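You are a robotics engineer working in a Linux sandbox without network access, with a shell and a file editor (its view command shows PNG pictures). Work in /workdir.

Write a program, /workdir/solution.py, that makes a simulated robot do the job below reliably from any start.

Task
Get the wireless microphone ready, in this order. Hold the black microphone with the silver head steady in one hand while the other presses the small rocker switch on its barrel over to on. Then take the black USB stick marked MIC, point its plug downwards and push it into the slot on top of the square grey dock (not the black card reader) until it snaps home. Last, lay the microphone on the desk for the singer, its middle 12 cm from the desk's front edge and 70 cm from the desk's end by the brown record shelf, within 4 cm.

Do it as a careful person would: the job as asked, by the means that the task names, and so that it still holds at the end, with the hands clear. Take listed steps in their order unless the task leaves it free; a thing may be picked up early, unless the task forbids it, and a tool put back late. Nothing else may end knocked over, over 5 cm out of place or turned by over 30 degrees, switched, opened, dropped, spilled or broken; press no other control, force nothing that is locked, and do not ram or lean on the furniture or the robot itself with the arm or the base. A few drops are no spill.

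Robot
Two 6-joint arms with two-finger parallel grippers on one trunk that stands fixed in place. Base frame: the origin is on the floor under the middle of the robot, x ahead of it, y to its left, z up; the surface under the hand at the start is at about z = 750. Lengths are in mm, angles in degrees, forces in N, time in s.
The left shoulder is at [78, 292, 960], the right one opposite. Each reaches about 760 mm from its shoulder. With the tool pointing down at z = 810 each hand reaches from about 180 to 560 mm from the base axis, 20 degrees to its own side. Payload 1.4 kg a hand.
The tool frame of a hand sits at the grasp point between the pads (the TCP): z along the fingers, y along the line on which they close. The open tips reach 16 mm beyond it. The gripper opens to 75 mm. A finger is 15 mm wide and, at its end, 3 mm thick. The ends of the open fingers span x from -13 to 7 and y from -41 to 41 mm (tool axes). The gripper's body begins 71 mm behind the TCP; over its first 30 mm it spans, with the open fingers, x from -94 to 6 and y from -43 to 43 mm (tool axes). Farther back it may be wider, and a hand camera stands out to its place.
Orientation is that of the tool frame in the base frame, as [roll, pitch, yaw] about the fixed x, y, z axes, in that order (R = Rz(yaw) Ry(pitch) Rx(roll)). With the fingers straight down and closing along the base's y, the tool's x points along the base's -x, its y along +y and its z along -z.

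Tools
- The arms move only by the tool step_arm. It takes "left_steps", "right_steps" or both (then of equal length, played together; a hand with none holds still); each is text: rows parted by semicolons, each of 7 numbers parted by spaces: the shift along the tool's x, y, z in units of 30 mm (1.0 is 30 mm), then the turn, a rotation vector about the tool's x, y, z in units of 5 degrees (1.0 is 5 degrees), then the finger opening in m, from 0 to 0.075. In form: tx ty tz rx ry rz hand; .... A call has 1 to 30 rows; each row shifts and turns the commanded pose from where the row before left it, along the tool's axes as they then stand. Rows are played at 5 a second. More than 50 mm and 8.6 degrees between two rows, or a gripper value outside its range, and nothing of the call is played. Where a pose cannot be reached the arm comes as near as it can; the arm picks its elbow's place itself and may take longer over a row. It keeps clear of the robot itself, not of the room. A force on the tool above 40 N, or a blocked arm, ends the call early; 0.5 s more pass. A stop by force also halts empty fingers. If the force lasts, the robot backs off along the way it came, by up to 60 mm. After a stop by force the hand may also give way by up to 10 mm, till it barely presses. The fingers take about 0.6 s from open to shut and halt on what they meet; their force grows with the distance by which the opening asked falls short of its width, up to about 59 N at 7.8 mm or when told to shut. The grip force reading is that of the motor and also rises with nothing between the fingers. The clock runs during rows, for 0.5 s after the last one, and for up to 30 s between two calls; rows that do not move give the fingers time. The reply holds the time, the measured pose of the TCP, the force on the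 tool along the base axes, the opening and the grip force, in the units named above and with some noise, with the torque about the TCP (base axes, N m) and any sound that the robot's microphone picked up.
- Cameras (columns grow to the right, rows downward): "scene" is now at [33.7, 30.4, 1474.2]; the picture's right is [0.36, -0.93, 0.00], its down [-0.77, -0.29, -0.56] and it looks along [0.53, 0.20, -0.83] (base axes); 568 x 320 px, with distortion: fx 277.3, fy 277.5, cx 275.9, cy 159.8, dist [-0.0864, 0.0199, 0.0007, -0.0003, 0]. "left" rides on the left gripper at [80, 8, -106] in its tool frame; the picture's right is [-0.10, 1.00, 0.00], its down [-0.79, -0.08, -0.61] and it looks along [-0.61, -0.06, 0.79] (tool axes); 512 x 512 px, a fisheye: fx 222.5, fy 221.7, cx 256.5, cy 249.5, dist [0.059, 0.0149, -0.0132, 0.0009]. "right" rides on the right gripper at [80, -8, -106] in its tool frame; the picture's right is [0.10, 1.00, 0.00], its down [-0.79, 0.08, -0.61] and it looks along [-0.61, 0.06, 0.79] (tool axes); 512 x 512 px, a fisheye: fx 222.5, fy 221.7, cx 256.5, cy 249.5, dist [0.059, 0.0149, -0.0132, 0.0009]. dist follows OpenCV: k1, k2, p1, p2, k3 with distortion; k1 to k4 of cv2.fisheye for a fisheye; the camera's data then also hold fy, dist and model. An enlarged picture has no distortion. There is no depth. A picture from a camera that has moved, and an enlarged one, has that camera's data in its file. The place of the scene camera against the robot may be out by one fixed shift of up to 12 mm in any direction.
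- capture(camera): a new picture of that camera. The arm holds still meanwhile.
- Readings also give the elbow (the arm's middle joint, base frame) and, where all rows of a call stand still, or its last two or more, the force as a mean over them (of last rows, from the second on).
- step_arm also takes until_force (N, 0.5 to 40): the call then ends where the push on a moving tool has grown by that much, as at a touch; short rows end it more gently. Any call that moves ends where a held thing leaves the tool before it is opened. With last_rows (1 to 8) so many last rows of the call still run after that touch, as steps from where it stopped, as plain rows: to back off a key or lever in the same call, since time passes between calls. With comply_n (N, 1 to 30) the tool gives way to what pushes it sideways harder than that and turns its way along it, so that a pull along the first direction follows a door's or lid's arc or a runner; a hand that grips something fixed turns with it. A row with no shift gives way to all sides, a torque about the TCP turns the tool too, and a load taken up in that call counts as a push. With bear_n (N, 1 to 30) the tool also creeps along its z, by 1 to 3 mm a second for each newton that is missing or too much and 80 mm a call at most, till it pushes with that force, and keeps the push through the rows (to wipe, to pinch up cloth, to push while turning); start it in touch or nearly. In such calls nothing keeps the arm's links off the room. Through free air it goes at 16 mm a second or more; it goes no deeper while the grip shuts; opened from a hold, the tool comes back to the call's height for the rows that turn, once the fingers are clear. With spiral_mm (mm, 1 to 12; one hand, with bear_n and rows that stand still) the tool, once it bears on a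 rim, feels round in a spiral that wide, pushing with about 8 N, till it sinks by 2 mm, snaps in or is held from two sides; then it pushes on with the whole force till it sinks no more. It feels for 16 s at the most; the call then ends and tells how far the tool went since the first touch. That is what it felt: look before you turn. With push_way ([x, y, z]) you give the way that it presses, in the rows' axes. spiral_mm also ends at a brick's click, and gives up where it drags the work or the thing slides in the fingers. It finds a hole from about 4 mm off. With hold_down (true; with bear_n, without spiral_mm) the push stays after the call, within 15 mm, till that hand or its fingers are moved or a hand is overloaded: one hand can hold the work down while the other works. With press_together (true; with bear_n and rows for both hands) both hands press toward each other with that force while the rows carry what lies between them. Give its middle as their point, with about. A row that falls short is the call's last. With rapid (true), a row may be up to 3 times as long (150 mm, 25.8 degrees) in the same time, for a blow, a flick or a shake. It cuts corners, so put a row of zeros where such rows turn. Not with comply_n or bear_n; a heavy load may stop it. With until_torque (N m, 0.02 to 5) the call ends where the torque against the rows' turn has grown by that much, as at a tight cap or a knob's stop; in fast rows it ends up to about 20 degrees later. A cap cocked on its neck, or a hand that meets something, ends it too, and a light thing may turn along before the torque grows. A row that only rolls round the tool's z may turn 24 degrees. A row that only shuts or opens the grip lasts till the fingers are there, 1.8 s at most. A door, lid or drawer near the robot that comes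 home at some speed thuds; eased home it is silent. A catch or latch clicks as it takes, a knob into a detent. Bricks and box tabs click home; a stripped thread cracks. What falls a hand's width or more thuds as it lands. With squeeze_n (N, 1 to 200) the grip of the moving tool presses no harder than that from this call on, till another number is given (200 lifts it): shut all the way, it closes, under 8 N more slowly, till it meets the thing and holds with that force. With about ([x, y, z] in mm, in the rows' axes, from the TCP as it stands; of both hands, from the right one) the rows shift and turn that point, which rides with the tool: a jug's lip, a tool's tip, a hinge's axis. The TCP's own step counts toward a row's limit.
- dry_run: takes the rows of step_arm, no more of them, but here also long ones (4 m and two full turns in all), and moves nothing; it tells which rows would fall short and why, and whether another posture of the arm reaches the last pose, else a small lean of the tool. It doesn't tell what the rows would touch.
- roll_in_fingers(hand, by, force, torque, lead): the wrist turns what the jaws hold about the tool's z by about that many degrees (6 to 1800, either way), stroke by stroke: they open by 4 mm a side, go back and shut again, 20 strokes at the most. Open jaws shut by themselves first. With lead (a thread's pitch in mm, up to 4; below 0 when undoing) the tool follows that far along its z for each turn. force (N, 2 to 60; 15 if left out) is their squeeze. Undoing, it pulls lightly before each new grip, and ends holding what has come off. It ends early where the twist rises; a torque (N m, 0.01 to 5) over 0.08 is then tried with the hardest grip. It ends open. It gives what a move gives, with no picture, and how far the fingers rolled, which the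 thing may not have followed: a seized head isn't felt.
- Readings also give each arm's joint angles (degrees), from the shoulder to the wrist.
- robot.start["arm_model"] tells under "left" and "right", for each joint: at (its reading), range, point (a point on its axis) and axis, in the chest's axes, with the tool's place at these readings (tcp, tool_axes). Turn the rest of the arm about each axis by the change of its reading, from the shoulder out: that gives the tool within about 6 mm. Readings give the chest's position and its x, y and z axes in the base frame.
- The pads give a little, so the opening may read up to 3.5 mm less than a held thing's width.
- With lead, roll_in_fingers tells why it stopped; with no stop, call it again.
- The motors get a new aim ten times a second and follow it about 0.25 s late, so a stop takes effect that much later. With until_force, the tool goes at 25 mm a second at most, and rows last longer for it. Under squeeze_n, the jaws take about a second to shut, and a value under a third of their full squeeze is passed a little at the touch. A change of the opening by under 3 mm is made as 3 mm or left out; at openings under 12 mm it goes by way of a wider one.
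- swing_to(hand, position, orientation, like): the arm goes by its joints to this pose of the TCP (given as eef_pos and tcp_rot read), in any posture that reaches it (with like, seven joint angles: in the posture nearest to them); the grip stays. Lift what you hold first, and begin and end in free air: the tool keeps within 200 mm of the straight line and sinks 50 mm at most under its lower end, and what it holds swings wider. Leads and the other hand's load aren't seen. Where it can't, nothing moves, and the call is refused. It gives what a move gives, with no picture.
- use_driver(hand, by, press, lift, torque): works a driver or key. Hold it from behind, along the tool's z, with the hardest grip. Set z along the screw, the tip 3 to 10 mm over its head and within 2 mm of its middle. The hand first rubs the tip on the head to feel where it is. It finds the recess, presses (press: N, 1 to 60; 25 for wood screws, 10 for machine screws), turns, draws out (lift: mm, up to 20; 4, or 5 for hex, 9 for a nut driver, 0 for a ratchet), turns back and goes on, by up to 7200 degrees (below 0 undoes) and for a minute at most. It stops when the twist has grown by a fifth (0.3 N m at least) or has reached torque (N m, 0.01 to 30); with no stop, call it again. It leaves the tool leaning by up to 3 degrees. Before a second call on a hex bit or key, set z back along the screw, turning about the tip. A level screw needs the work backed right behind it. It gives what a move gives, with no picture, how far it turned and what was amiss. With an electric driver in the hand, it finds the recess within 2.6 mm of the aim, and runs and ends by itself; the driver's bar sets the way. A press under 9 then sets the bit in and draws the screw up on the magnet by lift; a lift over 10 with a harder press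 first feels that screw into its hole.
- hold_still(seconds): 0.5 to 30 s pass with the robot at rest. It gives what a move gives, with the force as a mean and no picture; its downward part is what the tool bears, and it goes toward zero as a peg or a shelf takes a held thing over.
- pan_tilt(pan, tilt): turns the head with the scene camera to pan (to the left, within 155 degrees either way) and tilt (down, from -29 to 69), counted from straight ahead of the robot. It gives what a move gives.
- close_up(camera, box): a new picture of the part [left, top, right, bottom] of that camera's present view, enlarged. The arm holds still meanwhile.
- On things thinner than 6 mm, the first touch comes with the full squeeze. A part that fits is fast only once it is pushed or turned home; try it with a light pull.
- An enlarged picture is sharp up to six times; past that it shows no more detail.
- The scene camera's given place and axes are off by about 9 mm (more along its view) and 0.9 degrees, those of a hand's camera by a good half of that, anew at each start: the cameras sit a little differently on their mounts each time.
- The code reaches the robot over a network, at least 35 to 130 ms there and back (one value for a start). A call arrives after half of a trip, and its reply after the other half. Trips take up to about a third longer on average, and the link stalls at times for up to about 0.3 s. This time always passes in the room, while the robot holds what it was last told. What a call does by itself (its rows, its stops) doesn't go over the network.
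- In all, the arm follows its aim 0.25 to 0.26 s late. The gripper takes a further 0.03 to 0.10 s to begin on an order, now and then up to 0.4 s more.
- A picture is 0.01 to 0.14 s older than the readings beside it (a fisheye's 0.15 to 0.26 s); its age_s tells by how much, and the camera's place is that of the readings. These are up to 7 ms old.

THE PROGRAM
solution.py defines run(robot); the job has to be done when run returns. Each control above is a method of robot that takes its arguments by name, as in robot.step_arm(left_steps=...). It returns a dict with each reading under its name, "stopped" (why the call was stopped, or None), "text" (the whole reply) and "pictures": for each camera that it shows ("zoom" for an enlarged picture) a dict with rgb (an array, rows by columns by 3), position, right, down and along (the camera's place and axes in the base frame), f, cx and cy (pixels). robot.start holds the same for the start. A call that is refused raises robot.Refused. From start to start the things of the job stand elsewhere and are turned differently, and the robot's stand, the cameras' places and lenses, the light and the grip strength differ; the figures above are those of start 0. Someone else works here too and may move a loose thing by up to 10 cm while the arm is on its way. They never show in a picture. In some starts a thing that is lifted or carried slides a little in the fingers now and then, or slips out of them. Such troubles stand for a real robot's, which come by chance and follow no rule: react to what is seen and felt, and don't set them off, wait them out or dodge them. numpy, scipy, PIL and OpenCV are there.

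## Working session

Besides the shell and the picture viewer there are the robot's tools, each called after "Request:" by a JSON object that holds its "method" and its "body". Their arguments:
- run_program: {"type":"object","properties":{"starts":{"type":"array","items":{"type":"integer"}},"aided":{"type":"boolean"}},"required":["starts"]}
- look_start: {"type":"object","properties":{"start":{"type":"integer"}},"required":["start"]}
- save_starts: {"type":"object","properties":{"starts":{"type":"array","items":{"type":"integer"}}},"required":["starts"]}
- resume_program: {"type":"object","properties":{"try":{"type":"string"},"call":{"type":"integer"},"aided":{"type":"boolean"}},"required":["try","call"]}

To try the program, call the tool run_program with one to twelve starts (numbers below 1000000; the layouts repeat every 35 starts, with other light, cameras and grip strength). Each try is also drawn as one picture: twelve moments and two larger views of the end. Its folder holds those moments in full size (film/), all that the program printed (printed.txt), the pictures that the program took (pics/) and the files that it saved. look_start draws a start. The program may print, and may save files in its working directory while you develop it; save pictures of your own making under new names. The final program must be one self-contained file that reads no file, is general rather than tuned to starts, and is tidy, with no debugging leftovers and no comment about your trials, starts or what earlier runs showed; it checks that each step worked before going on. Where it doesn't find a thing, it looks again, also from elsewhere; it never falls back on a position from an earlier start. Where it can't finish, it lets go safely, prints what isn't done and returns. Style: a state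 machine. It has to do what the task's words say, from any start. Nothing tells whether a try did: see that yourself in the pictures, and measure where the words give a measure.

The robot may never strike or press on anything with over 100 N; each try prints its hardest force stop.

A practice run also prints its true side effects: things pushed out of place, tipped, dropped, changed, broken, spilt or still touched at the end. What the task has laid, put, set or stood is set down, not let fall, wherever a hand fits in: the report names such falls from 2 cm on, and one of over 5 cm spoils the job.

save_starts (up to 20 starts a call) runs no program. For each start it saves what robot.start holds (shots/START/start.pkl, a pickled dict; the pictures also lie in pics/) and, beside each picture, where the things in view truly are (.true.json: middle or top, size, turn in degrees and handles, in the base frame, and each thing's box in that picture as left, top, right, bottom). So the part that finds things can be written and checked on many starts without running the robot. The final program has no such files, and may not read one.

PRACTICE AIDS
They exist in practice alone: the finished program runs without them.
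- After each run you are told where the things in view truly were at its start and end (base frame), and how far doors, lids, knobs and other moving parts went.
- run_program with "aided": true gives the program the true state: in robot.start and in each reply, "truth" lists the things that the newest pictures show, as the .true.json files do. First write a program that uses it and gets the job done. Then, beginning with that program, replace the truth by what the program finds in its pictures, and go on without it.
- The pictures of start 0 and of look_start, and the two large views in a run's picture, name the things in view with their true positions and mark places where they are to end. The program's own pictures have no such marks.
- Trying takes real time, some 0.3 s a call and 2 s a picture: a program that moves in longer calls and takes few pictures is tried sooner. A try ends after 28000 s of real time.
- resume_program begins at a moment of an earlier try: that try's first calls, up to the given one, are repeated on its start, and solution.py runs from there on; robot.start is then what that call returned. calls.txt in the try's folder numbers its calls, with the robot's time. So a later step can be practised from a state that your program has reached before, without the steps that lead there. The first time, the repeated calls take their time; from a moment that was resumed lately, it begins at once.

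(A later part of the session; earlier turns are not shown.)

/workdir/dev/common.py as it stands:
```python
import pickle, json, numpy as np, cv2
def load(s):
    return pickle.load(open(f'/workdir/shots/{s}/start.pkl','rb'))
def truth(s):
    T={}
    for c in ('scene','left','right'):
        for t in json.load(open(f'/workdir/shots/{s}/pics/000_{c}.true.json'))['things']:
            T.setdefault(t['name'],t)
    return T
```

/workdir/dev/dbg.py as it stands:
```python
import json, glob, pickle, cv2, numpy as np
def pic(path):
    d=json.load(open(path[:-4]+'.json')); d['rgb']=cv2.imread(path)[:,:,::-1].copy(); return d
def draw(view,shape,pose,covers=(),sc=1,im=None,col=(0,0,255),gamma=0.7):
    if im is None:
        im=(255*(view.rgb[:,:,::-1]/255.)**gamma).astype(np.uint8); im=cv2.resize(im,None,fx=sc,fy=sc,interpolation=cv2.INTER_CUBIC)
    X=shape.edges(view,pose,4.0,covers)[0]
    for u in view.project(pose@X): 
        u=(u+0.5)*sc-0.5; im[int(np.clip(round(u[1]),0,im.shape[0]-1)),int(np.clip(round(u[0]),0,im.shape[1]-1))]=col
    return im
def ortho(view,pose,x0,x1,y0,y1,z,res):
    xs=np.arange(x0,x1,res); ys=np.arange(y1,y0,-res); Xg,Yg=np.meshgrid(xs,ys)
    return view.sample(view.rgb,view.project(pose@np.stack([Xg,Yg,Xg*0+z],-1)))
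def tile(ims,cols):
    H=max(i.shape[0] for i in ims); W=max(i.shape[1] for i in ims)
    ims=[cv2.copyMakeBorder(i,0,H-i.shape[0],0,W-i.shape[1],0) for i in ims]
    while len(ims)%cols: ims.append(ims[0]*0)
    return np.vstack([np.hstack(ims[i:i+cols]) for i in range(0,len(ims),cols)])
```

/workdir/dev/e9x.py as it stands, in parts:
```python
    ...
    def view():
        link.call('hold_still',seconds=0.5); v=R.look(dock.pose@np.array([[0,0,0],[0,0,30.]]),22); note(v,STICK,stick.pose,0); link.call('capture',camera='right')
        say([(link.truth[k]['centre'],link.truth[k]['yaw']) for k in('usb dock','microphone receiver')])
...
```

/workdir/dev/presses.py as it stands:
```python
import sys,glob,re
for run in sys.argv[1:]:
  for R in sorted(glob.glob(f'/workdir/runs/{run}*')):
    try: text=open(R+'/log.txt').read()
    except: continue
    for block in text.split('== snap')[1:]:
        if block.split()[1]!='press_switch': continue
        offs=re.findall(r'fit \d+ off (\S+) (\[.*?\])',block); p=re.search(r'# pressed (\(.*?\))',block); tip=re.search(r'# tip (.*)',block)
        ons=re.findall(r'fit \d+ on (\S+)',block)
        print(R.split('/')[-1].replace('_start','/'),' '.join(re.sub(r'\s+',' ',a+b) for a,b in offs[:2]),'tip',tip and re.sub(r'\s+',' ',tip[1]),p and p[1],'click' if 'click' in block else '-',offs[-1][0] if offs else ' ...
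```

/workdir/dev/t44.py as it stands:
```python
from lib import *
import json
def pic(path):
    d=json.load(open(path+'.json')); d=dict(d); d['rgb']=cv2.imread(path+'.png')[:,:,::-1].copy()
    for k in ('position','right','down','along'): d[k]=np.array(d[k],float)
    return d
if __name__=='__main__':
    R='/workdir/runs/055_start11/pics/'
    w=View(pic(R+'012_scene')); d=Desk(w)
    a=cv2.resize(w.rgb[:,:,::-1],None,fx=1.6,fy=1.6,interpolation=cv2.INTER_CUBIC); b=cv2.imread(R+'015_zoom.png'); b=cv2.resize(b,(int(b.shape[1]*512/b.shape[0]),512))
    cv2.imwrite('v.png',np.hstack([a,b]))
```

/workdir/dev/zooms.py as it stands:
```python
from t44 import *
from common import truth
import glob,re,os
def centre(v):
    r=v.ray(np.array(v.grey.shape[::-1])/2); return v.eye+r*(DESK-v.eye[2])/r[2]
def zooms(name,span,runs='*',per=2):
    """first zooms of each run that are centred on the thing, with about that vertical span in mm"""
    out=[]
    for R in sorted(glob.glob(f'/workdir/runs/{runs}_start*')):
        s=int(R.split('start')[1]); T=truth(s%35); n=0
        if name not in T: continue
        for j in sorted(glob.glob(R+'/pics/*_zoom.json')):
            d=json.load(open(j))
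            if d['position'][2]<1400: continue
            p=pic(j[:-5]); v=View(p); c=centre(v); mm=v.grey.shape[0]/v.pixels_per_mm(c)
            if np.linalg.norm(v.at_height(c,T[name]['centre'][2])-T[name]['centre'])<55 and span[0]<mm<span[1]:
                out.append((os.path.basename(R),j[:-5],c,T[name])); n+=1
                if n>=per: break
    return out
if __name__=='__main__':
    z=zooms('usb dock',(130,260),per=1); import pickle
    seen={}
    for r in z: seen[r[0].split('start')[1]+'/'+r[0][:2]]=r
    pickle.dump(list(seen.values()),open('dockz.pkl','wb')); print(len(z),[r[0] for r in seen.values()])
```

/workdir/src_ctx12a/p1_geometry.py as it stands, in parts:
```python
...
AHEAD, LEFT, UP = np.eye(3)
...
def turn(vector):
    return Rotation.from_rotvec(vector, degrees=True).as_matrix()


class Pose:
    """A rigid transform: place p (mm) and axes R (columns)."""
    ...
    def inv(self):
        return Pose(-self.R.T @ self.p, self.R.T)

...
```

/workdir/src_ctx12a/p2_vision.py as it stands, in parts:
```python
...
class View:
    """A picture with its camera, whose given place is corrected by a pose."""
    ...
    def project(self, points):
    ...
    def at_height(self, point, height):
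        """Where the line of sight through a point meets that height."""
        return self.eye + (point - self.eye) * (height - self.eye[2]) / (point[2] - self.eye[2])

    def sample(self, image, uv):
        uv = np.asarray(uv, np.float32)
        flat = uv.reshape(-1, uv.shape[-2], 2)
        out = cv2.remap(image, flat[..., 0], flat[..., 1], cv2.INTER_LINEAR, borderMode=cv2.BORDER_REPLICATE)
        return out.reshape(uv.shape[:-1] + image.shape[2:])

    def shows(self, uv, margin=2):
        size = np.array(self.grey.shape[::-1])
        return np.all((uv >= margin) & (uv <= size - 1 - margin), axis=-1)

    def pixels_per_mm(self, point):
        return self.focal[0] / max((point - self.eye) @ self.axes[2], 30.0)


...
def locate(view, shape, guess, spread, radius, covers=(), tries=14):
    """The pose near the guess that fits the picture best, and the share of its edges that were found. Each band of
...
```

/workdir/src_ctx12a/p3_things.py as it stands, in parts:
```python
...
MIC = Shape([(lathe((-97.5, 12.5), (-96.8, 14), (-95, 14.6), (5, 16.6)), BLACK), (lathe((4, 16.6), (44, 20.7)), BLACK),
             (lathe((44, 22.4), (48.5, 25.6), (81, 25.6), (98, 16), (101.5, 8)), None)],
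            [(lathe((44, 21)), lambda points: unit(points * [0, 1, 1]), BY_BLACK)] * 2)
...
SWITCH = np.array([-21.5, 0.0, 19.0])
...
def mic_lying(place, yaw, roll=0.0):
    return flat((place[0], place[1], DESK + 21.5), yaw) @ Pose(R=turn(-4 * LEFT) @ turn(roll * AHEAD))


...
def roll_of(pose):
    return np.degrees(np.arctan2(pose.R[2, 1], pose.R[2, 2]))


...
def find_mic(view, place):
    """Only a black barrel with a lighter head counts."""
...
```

View /workdir/dev/v.png

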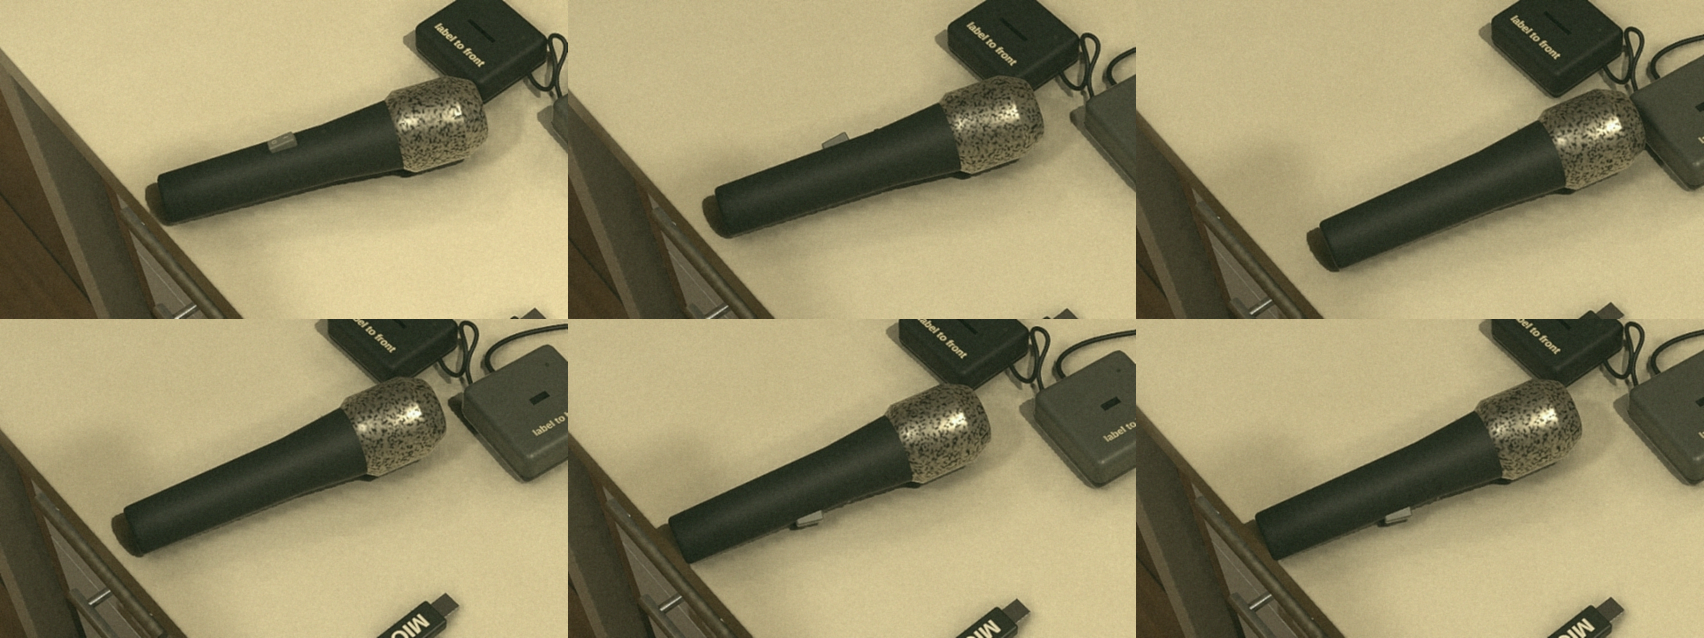

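```bash
cd /workdir/dev && export OMP_NUM_THREADS=1 OPENBLAS_NUM_THREADS=1 && cat > t91.py <<'E'
from zooms import *
import pickle
out=[]
for R in sorted(glob.glob('/workdir/runs/0[5-8]*_start*')):
    if not os.path.exists(R+'/log.txt'): continue
    s=int(R.split('start')[1]); text=open(R+'/log.txt').read()
    if not text.startswith('== snap 0 clear_hands'): continue
    text=text.split('return_mic')[0]
    finds=re.findall(r'# find microphone .*?\] (\S+) \(array\(\[(.*?)\]\), (-?\d+)',text)
    finds=[(np.array([float(x) for x in p.split(',')]),int(y)) for sc,p,y in finds if float(sc)>0.75]
    js=sorted(glob.glob(R+'/pics/*_zoom.json')); k=0; first=True
    for j in js:
        if k>=len(finds): break
        d=json.load(open(j))
        if d['position'][2]<1400: continue
        p=pic(j[:-5]); v=View(p); c=v.at_height(centre(v),771.5)
        if np.linalg.norm(c-finds[k][0])<60 and v.pixels_per_mm(c)<1.9 and v.shows(v.project(finds[k][0])):
            m,sc=find_mic(v,finds[k][0]) if 0 else (None,1)
            guess=mic_lying(finds[k][0],finds[k][1]); m,sc=locate(v,MIC,guess,(20,20,20,0.1,1.5,4),5,tries=6)
            if sc>0.7:
                out.append((os.path.basename(R),j[:-5],k,(m.p,m.R))); k+=1
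    print(os.path.basename(R),len(finds),k,end='; ',flush=True)
pickle.dump(out,open('micz.pkl','wb'))
E
time python3 t91.py | cut -c1-200 | tail -c 600; python3 - <<'E'
import sys; sys.path.insert(0,'/workdir/dev')
from common import truth
import numpy as np
r=[]
for s in range(35):
    T=truth(s); m,w=T['wireless microphone'],T['microphone switch']; a=w['axis']
    r.append(round(np.degrees(np.arcsin(a[2]/np.linalg.norm(a)))))
print(r); print(T['microphone switch'],T['wireless microphone'])
E
```

```text
050_start13 1 0; 050_start27 1 0; 050_start5 1 0; 052_start0 1 1; 052_start10 1 1; 052_start13 1 0; 052_start5 1 0; 053_start10 0 0; 054_start10 0 0; 055_start1 1 1; 055_start11 5 5; 055_start17 1 0; 
real	0m45.657s
user	0m45.245s
sys	0m0.980s
Traceback (most recent call last):
  File "<stdin>", line 6, in <module>
KeyError: 'microphone switch'
```

```bash
cd /workdir/dev && export OMP_NUM_THREADS=1 OPENBLAS_NUM_THREADS=1 && python3 - <<'E'
import pickle
z=pickle.load(open('micz.pkl','rb')); print(len(z),[ (r[0].replace('_start','/'),r[2]) for r in z if r[2]>0], len({r[0] for r in z}))
from common import truth
print(truth(0).keys()); print(truth(0)['wireless microphone'])
E
grep -c . ../runs/082_start131/log.txt; grep -h "find microphone" ../runs/055_start17/log.txt | head -2
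```

```text
90 [('055/11', 1), ('055/11', 2), ('055/11', 3), ('055/11', 4), ('060/11', 1), ('064/22', 1), ('066/22', 1), ('066/22', 2), ('066/22', 3), ('066/22', 4), ('073/116', 1), ('073/118', 1), ('073/118', 2), ('073/118', 3), ('073/118', 4), ('073/118', 5), ('082/133', 1), ('082/133', 2), ('082/133', 3), ('082/133', 4), ('082/133', 5), ('082/133', 6), ('082/133', 7), ('082/133', 8), ('082/134', 1)] 65
dict_keys(['wireless microphone', 'microphone switch', 'usb dock', 'desk front', 'pitch wheel', 'modulation wheel', 'volume slider', 'octave down button', 'octave up button', 'first octave c key', 'midi keyboard power switch', 'first octave d key', 'first octave c sharp key', 'first octave e key', 'first octave d sharp key', 'first octave f key'])
{'name': 'wireless microphone', 'centre': [557.0, 137.0, 772.0], 'size': [51.0, 51.0, 196.0], 'yaw': -135.0, 'tilt': 86, 'foot_top_z': [736.0, 808.0], 'box': [287, 139, 343, 155]}
275
# find microphone [535. 113. 750.] 0.82 (array([530.7,  96.1, 771.5]), -68, 0)
# find microphone [547. 119. 750.] 0.86 (array([536. ,  96.3, 771.5]), -68, 0)
```

```bash
cd /workdir/dev && export OMP_NUM_THREADS=1 OPENBLAS_NUM_THREADS=1 && cat > t92.py <<'E'
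from zooms import *
from dbg import tile
import pickle
def gauge(view, mic):
    """How far the lying microphone is rolled, by the lump that its switch makes on the barrel; None if that is hidden."""
    toward = mic.inv() @ view.eye
    facing = np.degrees(np.arctan2(-toward[1], toward[2]))
    rolls = facing + np.degrees(np.arcsin(np.linspace(-1, 1, 41)))
    x, y = np.meshgrid(np.linspace(-5, 5, 11), np.linspace(-3, 3, 7))
    face = SWITCH + np.column_stack([x.ravel(), y.ravel(), 0 * x.ravel()])
    levels = np.array([[view.sample(view.level, view.project(mic @ Pose(along * AHEAD, turn(roll * AHEAD)) @ face)[None]).mean()
                        for along in (-17, 0, 17)] for roll in rolls])
    steps = levels[:, 1:2] - levels[:, ::2]
    lump = np.maximum(steps.min(axis=1), -steps.max(axis=1))
    return rolls[lump.argmax()], lump.max(), facing, lump
if __name__=='__main__':
    z=pickle.load(open('micz.pkl','rb')); ims=[]; res=[]
    for name,path,k,(p,R) in z:
        v=View(pic(path)); m=Pose(p,R); m=Pose(v.at_height(m.p,771.5),m.R) if 0 else m
        roll,l,f,lump=gauge(v,m); T=truth(int(name.split('start')[1])%35); w=T.get('microphone switch')
        true=round(np.degrees(np.arcsin(w['axis'][2]/np.linalg.norm(w['axis'])))) if w and k==0 else None
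        print(f"{name.replace('_start','/')}.{k} r{roll+roll_of(m):.0f} t{true} l{l:.1f}",end=' | ')
        u=v.project(m@(-21.5*AHEAD)).astype(int); im=cv2.copyMakeBorder(v.rgb[:,:,::-1],60,60,60,60,0)[u[1]:u[1]+120,u[0]:u[0]+120].copy()
        im=(255*(im/255.)**0.7).astype(np.uint8)
        cv2.putText(im,f'{name.split("start")[1]}.{k} {roll:.0f} {l:.1f}',(2,12),0,0.42,(0,0,255),1); ims.append(im)
    cv2.imwrite('v.png',tile(ims,13))
E
python3 t92.py
```

```text
052/0.0 r-8 t-9 l3.1 | 052/10.0 r-11 t-9 l3.3 | 055/1.0 r-7 t-9 l2.8 | 055/11.0 r-10 t-9 l2.5 | 055/11.1 r-10 tNone l2.6 | 055/11.2 r-10 tNone l2.5 | 055/11.3 r-10 tNone l2.5 | 055/11.4 r-10 tNone l2.5 | 060/11.0 r-10 t-9 l2.7 | 060/11.1 r-10 tNone l2.6 | 060/3.0 r-10 tNone l3.2 | 060/6.0 r-10 t-9 l3.1 | 060/8.0 r-9 tNone l3.0 | 060/9.0 r-13 tNone l3.2 | 062/11.0 r-10 t-9 l2.6 | 062/14.0 r-12 t-9 l2.9 | 062/16.0 r-6 t-9 l2.9 | 062/18.0 r-8 t-9 l3.0 | 062/19.0 r-8 t-9 l2.8 | 062/20.0 r-11 tNone l2.9 | 062/6.0 r-10 t-9 l3.1 | 064/21.0 r-12 t-9 l2.7 | 064/22.0 r-12 t-9 l3.0 | 064/22.1 r-13 tNone l3.6 | 064/23.0 r-9 t-9 l3.2 | 064/24.0 r-10 tNone l3.0 | 064/26.0 r-11 t-9 l3.6 | 064/27.0 r-11 t-9 l2.9 | 066/21.0 r-12 t-9 l2.6 | 066/22.0 r-12 t-9 l3.0 | 066/22.1 r-16 tNone l3.2 | 066/22.2 r46 tNone l2.8 | 066/22.3 r46 tNone l2.7 | 066/22.4 r43 tNone l3.3 | 066/28.0 r-7 t-9 l2.9 | 066/29.0 r-8 t-9 l2.9 | 066/30.0 r-9 tNone l2.7 | 066/31.0 r-13 t-9 l2.3 | 067/32.0 r-10 t-9 l3.2 | 067/33.0 r-10 tNone l3.5 | 067/34.0 r-9 tNone l3.3 | 067/56.0 r-11 t-9 l3.3 | 067/57.0 r-10 t-9 l3.0 | 071/11.0 r-10 t-9 l2.6 | 071/37.0 r-11 tNone l2.9 | 071/46.0 r-11 t-9 l2.9 | 072/105.0 r-7 t-9 l2.9 | 072/109.0 r-7 t-9 l2.9 | 072/110.0 r-10 t-9 l3.2 | 072/111.0 r-11 t-9 l2.7 | 072/112.0 r-13 tNone l2.9 | 072/113.0 r-8 tNone l2.7 | 073/114.0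 r-8 tNone l2.9 | 073/115.0 r-10 t-9 l3.5 | 073/116.0 r-11 t-9 l2.5 | 073/116.1 r-11 tNone l2.6 | 073/117.0 r-11 t-9 l3.3 | 073/118.0 r-11 tNone l3.2 | 073/118.1 r78 tNone l2.5 | 073/118.2 r119 tNone l0.7 | 073/118.3 r119 tNone l0.3 | 073/118.4 r120 tNone l0.1 | 073/118.5 r121 tNone l0.0 | 073/119.0 r-13 t-9 l2.8 | 078/122.0 r-9 tNone l3.5 | 078/123.0 r-7 t-9 l2.8 | 078/124.0 r-8 t-9 l2.6 | 078/125.0 r-11 tNone l3.7 | 078/126.0 r-11 t-9 l3.4 | 078/127.0 r-11 t-9 l2.6 | 078/128.0 r-7 t-9 l2.9 | 078/129.0 r-10 tNone l2.9 | 078/130.0 r-8 t-9 l3.0 | 082/131.0 r-10 t-9 l3.0 | 082/132.0 r-11 t-9 l3.2 | 082/133.0 r-7 t-9 l3.2 | 082/133.1 r-53 tNone l2.4 | 082/133.2 r4 tNone l0.0 | 082/133.3 r79 tNone l0.1 | 082/133.4 r99 tNone l2.5 | 082/133.5 r99 tNone l2.6 | 082/133.6 r-37 tNone l2.6 | 082/133.7 r-55 tNone l2.6 | 082/133.8 r-37 tNone l0.2 | 082/134.0 r-8 t-9 l2.8 | 082/134.1 r-7 tNone l2.6 | 082/135.0 r-8 tNone l3.1 | 082/136.0 r-13 t-9 l2.8 | 082/137.0 r-10 t-9 l2.9 | 082/138.0 r-10 tNone l3.1 | 
```

View /workdir/dev/v.png

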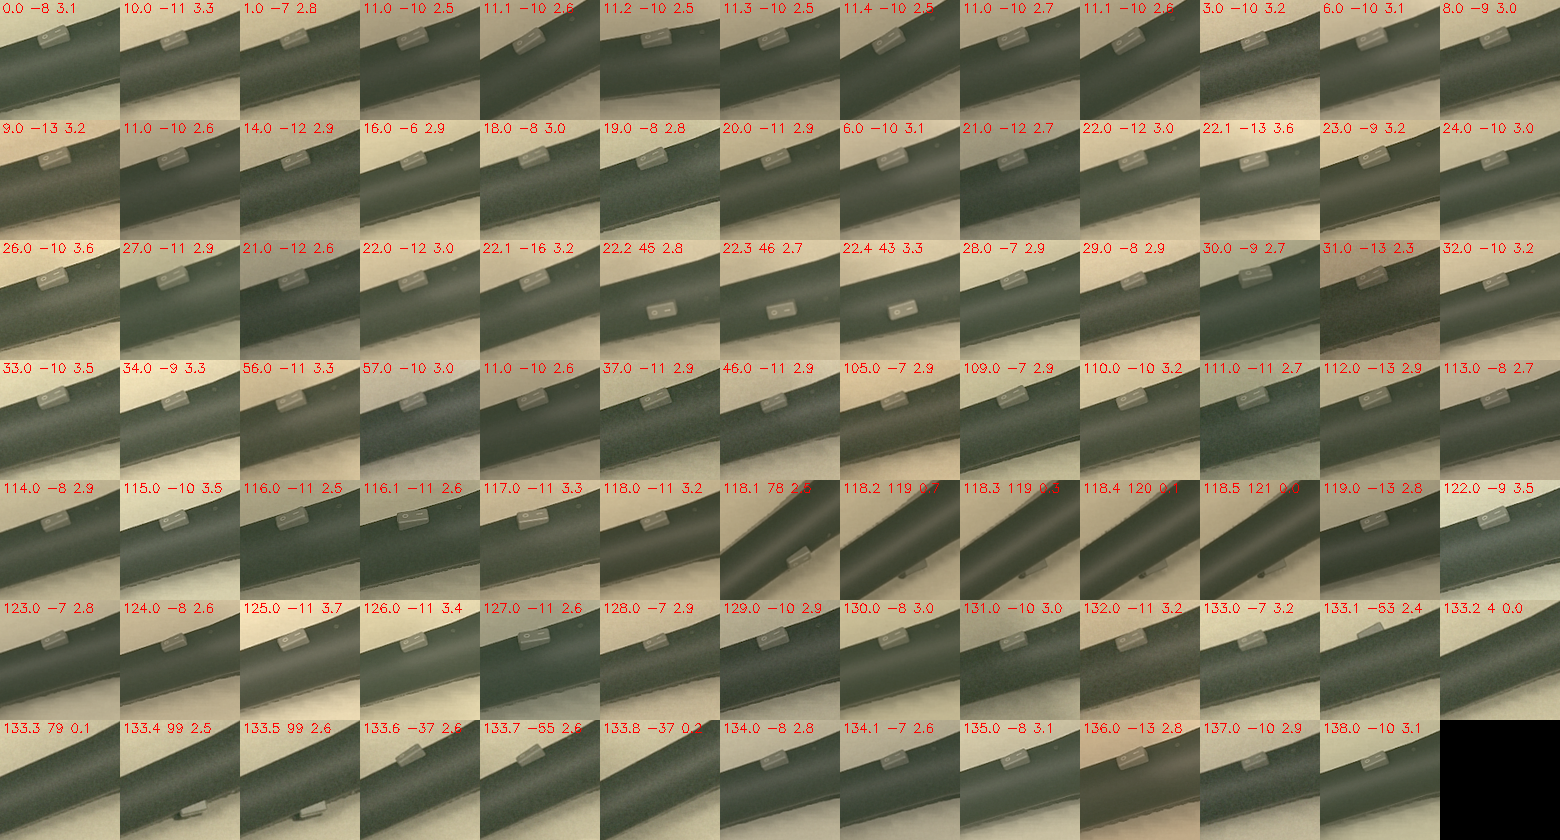

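```bash
cd /workdir/dev && python3 presses.py 072 073 078 082 | grep -v '/118\|/133' | sed 's/np.float64//g' | cut -c1-150
```

```text
072/105 0.79[-0.4 -0.8 -1.3] 0.91[-0.1 -1. -0.7] tip [0.1 0.1 6.6] None click 0.51 0.86
072/106 0.71[-0.7 0.2 -0.6] 0.50[ 1. -1.4 0.9] tip [-0.8 0.6 5.7] None - 0.67 0.62
072/106 0.69[-0.8 -1.9 -0.8] 0.60[0. 0.2 0. ] tip [-1.7 -2.4 4.6] None click 0.83 0.90
072/108 0.80[-0.3 -1.9 -0.8] 0.81[ 0.2 -2.1 -0.3] tip [0.8 0.6 6.9] None click 0.51 0.80
072/109 0.77[-1.1 -1. -2.3] 0.74[-0.3 -1.2 -1.4] tip [-0.5 0.9 6.9] None click 0.55 0.84
072/110 0.92[-0.7 -0.4 -1.2] 0.83[-0.2 -0.2 -1.1] tip [-0.2 0.2 5.1] None - 0.96 0.62
072/110 0.90[-0.7 -0.5 -1.1] 0.83[-0.3 -0.3 -0.8] tip [-2.1 -1.7 7.1] None - 0.78 0.51
072/110 0.93[ 0.1 -2. -1.6] 0.93[ 0.6 -1.7 -1.2] tip [2.3 0.1 5.2] None click 0.62 0.89
072/111 0.76[-1.6 -1.7 -1.9] 0.70[-0.9 -1.4 -1.5] tip [-0. 0.1 4.6] None click 0.72 0.51
072/111 0.72[-0.8 -1.9 -1.4] 0.68[-0.3 -1.5 -0.8] tip [-1.6 -2.4 4.4] None click 0.60 0.84
072/112 0.73[-0.8 -1.5 -1.5] 0.73[-0.3 -1.2 -1.2] tip [-0.8 0.6 5.4] None click 0.53 0.79
072/113 0.97[-0.7 -0.5 -1.6] 0.79[-0.2 -0.7 -1.3] tip [0.1 0.6 6.3] None - 0.97 0.54
072/113 0.96[-0.2 -0.3 -1.1] 0.85[-0.2 -0.1 -0.7] tip [-2.4 -2.2 6. ] None click 0.61 0.96
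073/114 0.67[-0.8 -2.1 -1.3] 0.73[-0.2 -2.6 -1. ] tip [0.4 0.4 5.8] None - 0.74 0.52
073/114 0.65[ 0.2 -2.2 -0.7] 0.74[ 1.1 -2.6 0. ] tip [-2.4 -1.4 5. ] None - 0.72 0.49
073/114 0.78[-1.5 -2.2 -1.9] 0.79[-1. -2.2 -1.9] tip [ 2.4 -0.1 5.7] None - 0.73 0.51
073/114 0.77[ 0.2 -1.8 -0.8] 0.83[ 0.3 -1.8 -0.9] tip [-0.5 2.4 6.4] None click 0.58 0.82
073/115 0.81[-0.3 -0.7 -0.5] 0.82[-0.2 -0.3 -0.6] tip [ 0.2 -0.7 8.4] None click 0.53 0.90
073/116 0.69[-1.1 -1.5 -1.5] 0.56[-0.5 -1.9 -0.7] tip [-0.3 0.9 6.3] None - 0.79 0.54
073/116 0.70[-1.2 -1.2 -1.4] 0.64[-0.3 -1.7 -0.7] tip [-2.1 -1.6 7.6] None - 0.82 0.48
073/116 0.77[ 1.4 -1.8 0.8] 0.77[ 0.7 -1.8 -0. ] tip [2. 0.2 7.3] None - 0.83 0.57
073/116 0.83[-1.2 -1.7 -1.7] 0.81[-0.7 -1.2 -1.4] tip [-1.1 2.3 8.4] None click 0.61 0.81
073/117 0.74[-0.2 -1.4 -0.4] 0.81[-0. -1.7 -0.2] tip [ 0.3 -0.8 4.5] None - 0.75 0.54
073/117 0.80[-1.4 -1. -1.5] 0.73[-0.9 -1.5 -1.3] tip [-1.2 -1.8 6.7] None - 0.73 0.54
073/117 0.78[-0.8 -1.2 -1. ] 0.64[-0.7 -1.8 -1.2] tip [2.2 0.2 7.6] None - 0.81 0.52
073/117 0.76[-0.5 -1.4 -0.8] 0.73[-0.5 -1.6 -1.1] tip [-0.5 2.9 4.9] None click 0.57 0.81
073/119 0.77[-0.9 -0.3 -0.9] 0.91[-0.5 0.1 -0.8] tip [-0. -0.2 5. ] None - 0.86 0.48
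073/119 0.87[ 0.7 -0.4 0.2] 0.91[ 0.2 -0.4 -0.3] tip [-2.1 -2.1 4.2] None click 0.90 0.58
073/119 0.96[ 0.3 -0.8 0.1] 0.93[-0.1 -0.7 -0.3] tip [ 2.6 -0.4 3.6] None click 0.55 0.85
073/120 0.89[ 0.5 -0.3 0.1] 0.84[ 0.3 -0.5 -0.1] tip [-0.1 -0. 6.7] None click 0.93 0.51
073/120 0.90[-0.4 -0.3 -1. ] 0.87[-0.3 0.1 -0.5] tip [-0.5 -2.5 6.8] None click 0.56 0.92
073/121 0.92[-0.1 -0.3 -1.2] 0.90[-0.3 0. -0.8] tip [-0.7 -0.6 3.6] None click 0.58 0.89
078/122 0.74[-0.6 -1.1 -1.5] 0.75[-0.3 -0.7 -1.4] tip [-0.2 0.7 6.8] None - 0.89 0.45
078/122 0.93[-0.3 -0.6 -1.6] 0.82[ 0.3 -1.1 -0.8] tip [-1.5 -1.7 6.3] None - 0.91 0.56
078/122 0.92[-0.4 -0.5 -1.5] 0.88[ 0.3 -0.7 -1.1] tip [2.2 0.6 7.9] None - 0.93 0.51
078/122 0.92[-0.4 -0.5 -1.6] 0.87[-0.1 -0.4 -1.5] tip [-0.9 3. 5.6] None click 0.57 0.91
078/123 0.83[ 0.8 -1.1 0.4] 0.81[ 0.7 -1.1 -0. ] tip [-0.7 0.6 4.4] None click 0.60 0.91
078/124 0.74[ 1.2 -1.7 0.6] 0.67[ 0.8 -1.6 0.3] tip [-0.6 0.4 4.9] None click 0.58 0.84
078/125 0.88[-0.5 0. -1.1] 0.88[-0.5 0.2 -0.6] tip [0.5 0.5 4.3] None - 0.96 0.52
078/125 0.94[-1.6 0.1 -0.9] 0.89[-0.9 0.3 -0.5] tip [-1.5 -2. 3.4] None click 0.50 0.91
078/126 0.78[-0.4 -1.5 -1.3] 0.85[ 0.1 -2. -0.6] tip [0.8 0.7 6.8] None click 0.59 0.90
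078/127 0.78[-0.9 -0.9 -1.3] 0.81[-0.4 -0.6 -0.9] tip [-1. -0.1 6.1] None click 0.55 0.86
078/128 0.76[-0.5 -0.8 -1.2] 0.72[-0.1 -0.7 -0.8] tip [-0.6 0.8 5. ] None click 0.61 0.92
078/129 0.67[-1.2 -0.9 -1.5] 0.71[-0.4 -1.3 -0.8] tip [0.2 0.7 7.6] None - 0.81 0.50
078/129 0.82[-0.3 -1. -1.2] 0.74[ 0.1 -1.6 -0.5] tip [-1.8 -1.5 6.3] None - 0.91 0.53
078/129 0.89[-0.7 -0.5 -1.2] 0.86[-0.1 -0.7 -1.1] tip [ 1.9 -1.3 3.8] None click 0.61 0.91
078/130 0.80[-1.1 -0.7 -1.7] 0.83[-0.7 -1.6 -0.6] tip [-0.6 0.6 6.7] None click 0.57 0.87
082/131 0.81[-1.2 -0.6 -1.3] 0.83[-0.6 -0.5 -0.8] tip [ 0.1 -0.1 5.5] None - 0.97 0.61
082/131 0.93[-0.8 -1.3 -1.4] 0.88[-0.3 -1.2 -0.9] tip [-1.7 -2.1 6.9] None click 0.51 0.86
082/132 0.91[-0.1 -0.1 -1.3] 0.90[-0.3 0.1 -1.3] tip [0.6 0.1 6.4] None click 0.51 0.91
082/134 0.76[-0. -1.3 -0.7] 0.70[ 0.1 -1.1 -0.6] tip [-0.7 0.8 5.3] None - 0.81 0.55
082/134 0.78[ 1. -1.5 0.1] 0.68[ 0.8 -1.7 -0. ] tip [-1.4 -2.1 5.2] None - 0.88 0.54
082/134 0.81[-0.7 -1.3 -2.1] 0.77[ 0.1 -1.8 -1.4] tip [2.2 0. 7.4] None - 0.90 0.54
082/134 0.86[-0.2 -1.5 -1.9] 0.77[ 0.3 -1.8 -1.3] tip [-0.6 2.4 5.6] None - 0.90 0.56
082/134 0.71[-0.7 -1.4 -1.6] 0.79[-0.3 -1.4 -1.2] tip [0.3 0.8 5.7] None click 0.64 0.84
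082/135 0.94[-0.7 -0.8 -1.4] 0.72[-0.4 -0.3 -0.8] tip [-0.6 0.3 5.4] None click 0.64 0.92
082/136 0.90[ 0. -0.7 -0.9] 0.85[ 0.1 -0.8 -0.5] tip [-0.5 0.6 4.9] None - 0.90 0.51
082/136 0.93[-0.1 -1.1 -1.1] 0.91[ 0. -0.7 -0.8] tip [-0.6 -2.1 5.2] None - 0.94 0.57
082/136 0.93[ 0.1 -1.6 -1.3] 0.91[ 0.3 -1.2 -1. ] tip [1.9 0.4 6.5] None - 0.95 0.54
082/136 0.93[ 0.1 -1.5 -1.3] 0.91[ 0.5 -1.5 -1. ] tip [-0.5 1.9 4.1] None click 0.57 0.87
082/137 0.82[-0.7 -1.2 -1.3] 0.80[-0.4 -0.8 -1.1] tip [ 0.2 -0.1 7. ] None click 0.59 0.85
082/138 0.86[-0.9 -1.7 -1.5] 0.70[-0.4 -1.2 -1. ] tip [-0.7 0.5 5.6] None click 0.57 0.88
082/139 0.82[-0.4 -0.4 -1. ] 0.87[-0.2 -0.9 -0.7] tip [-0.1 0.8 5.6] None click 0.56 0.92
```

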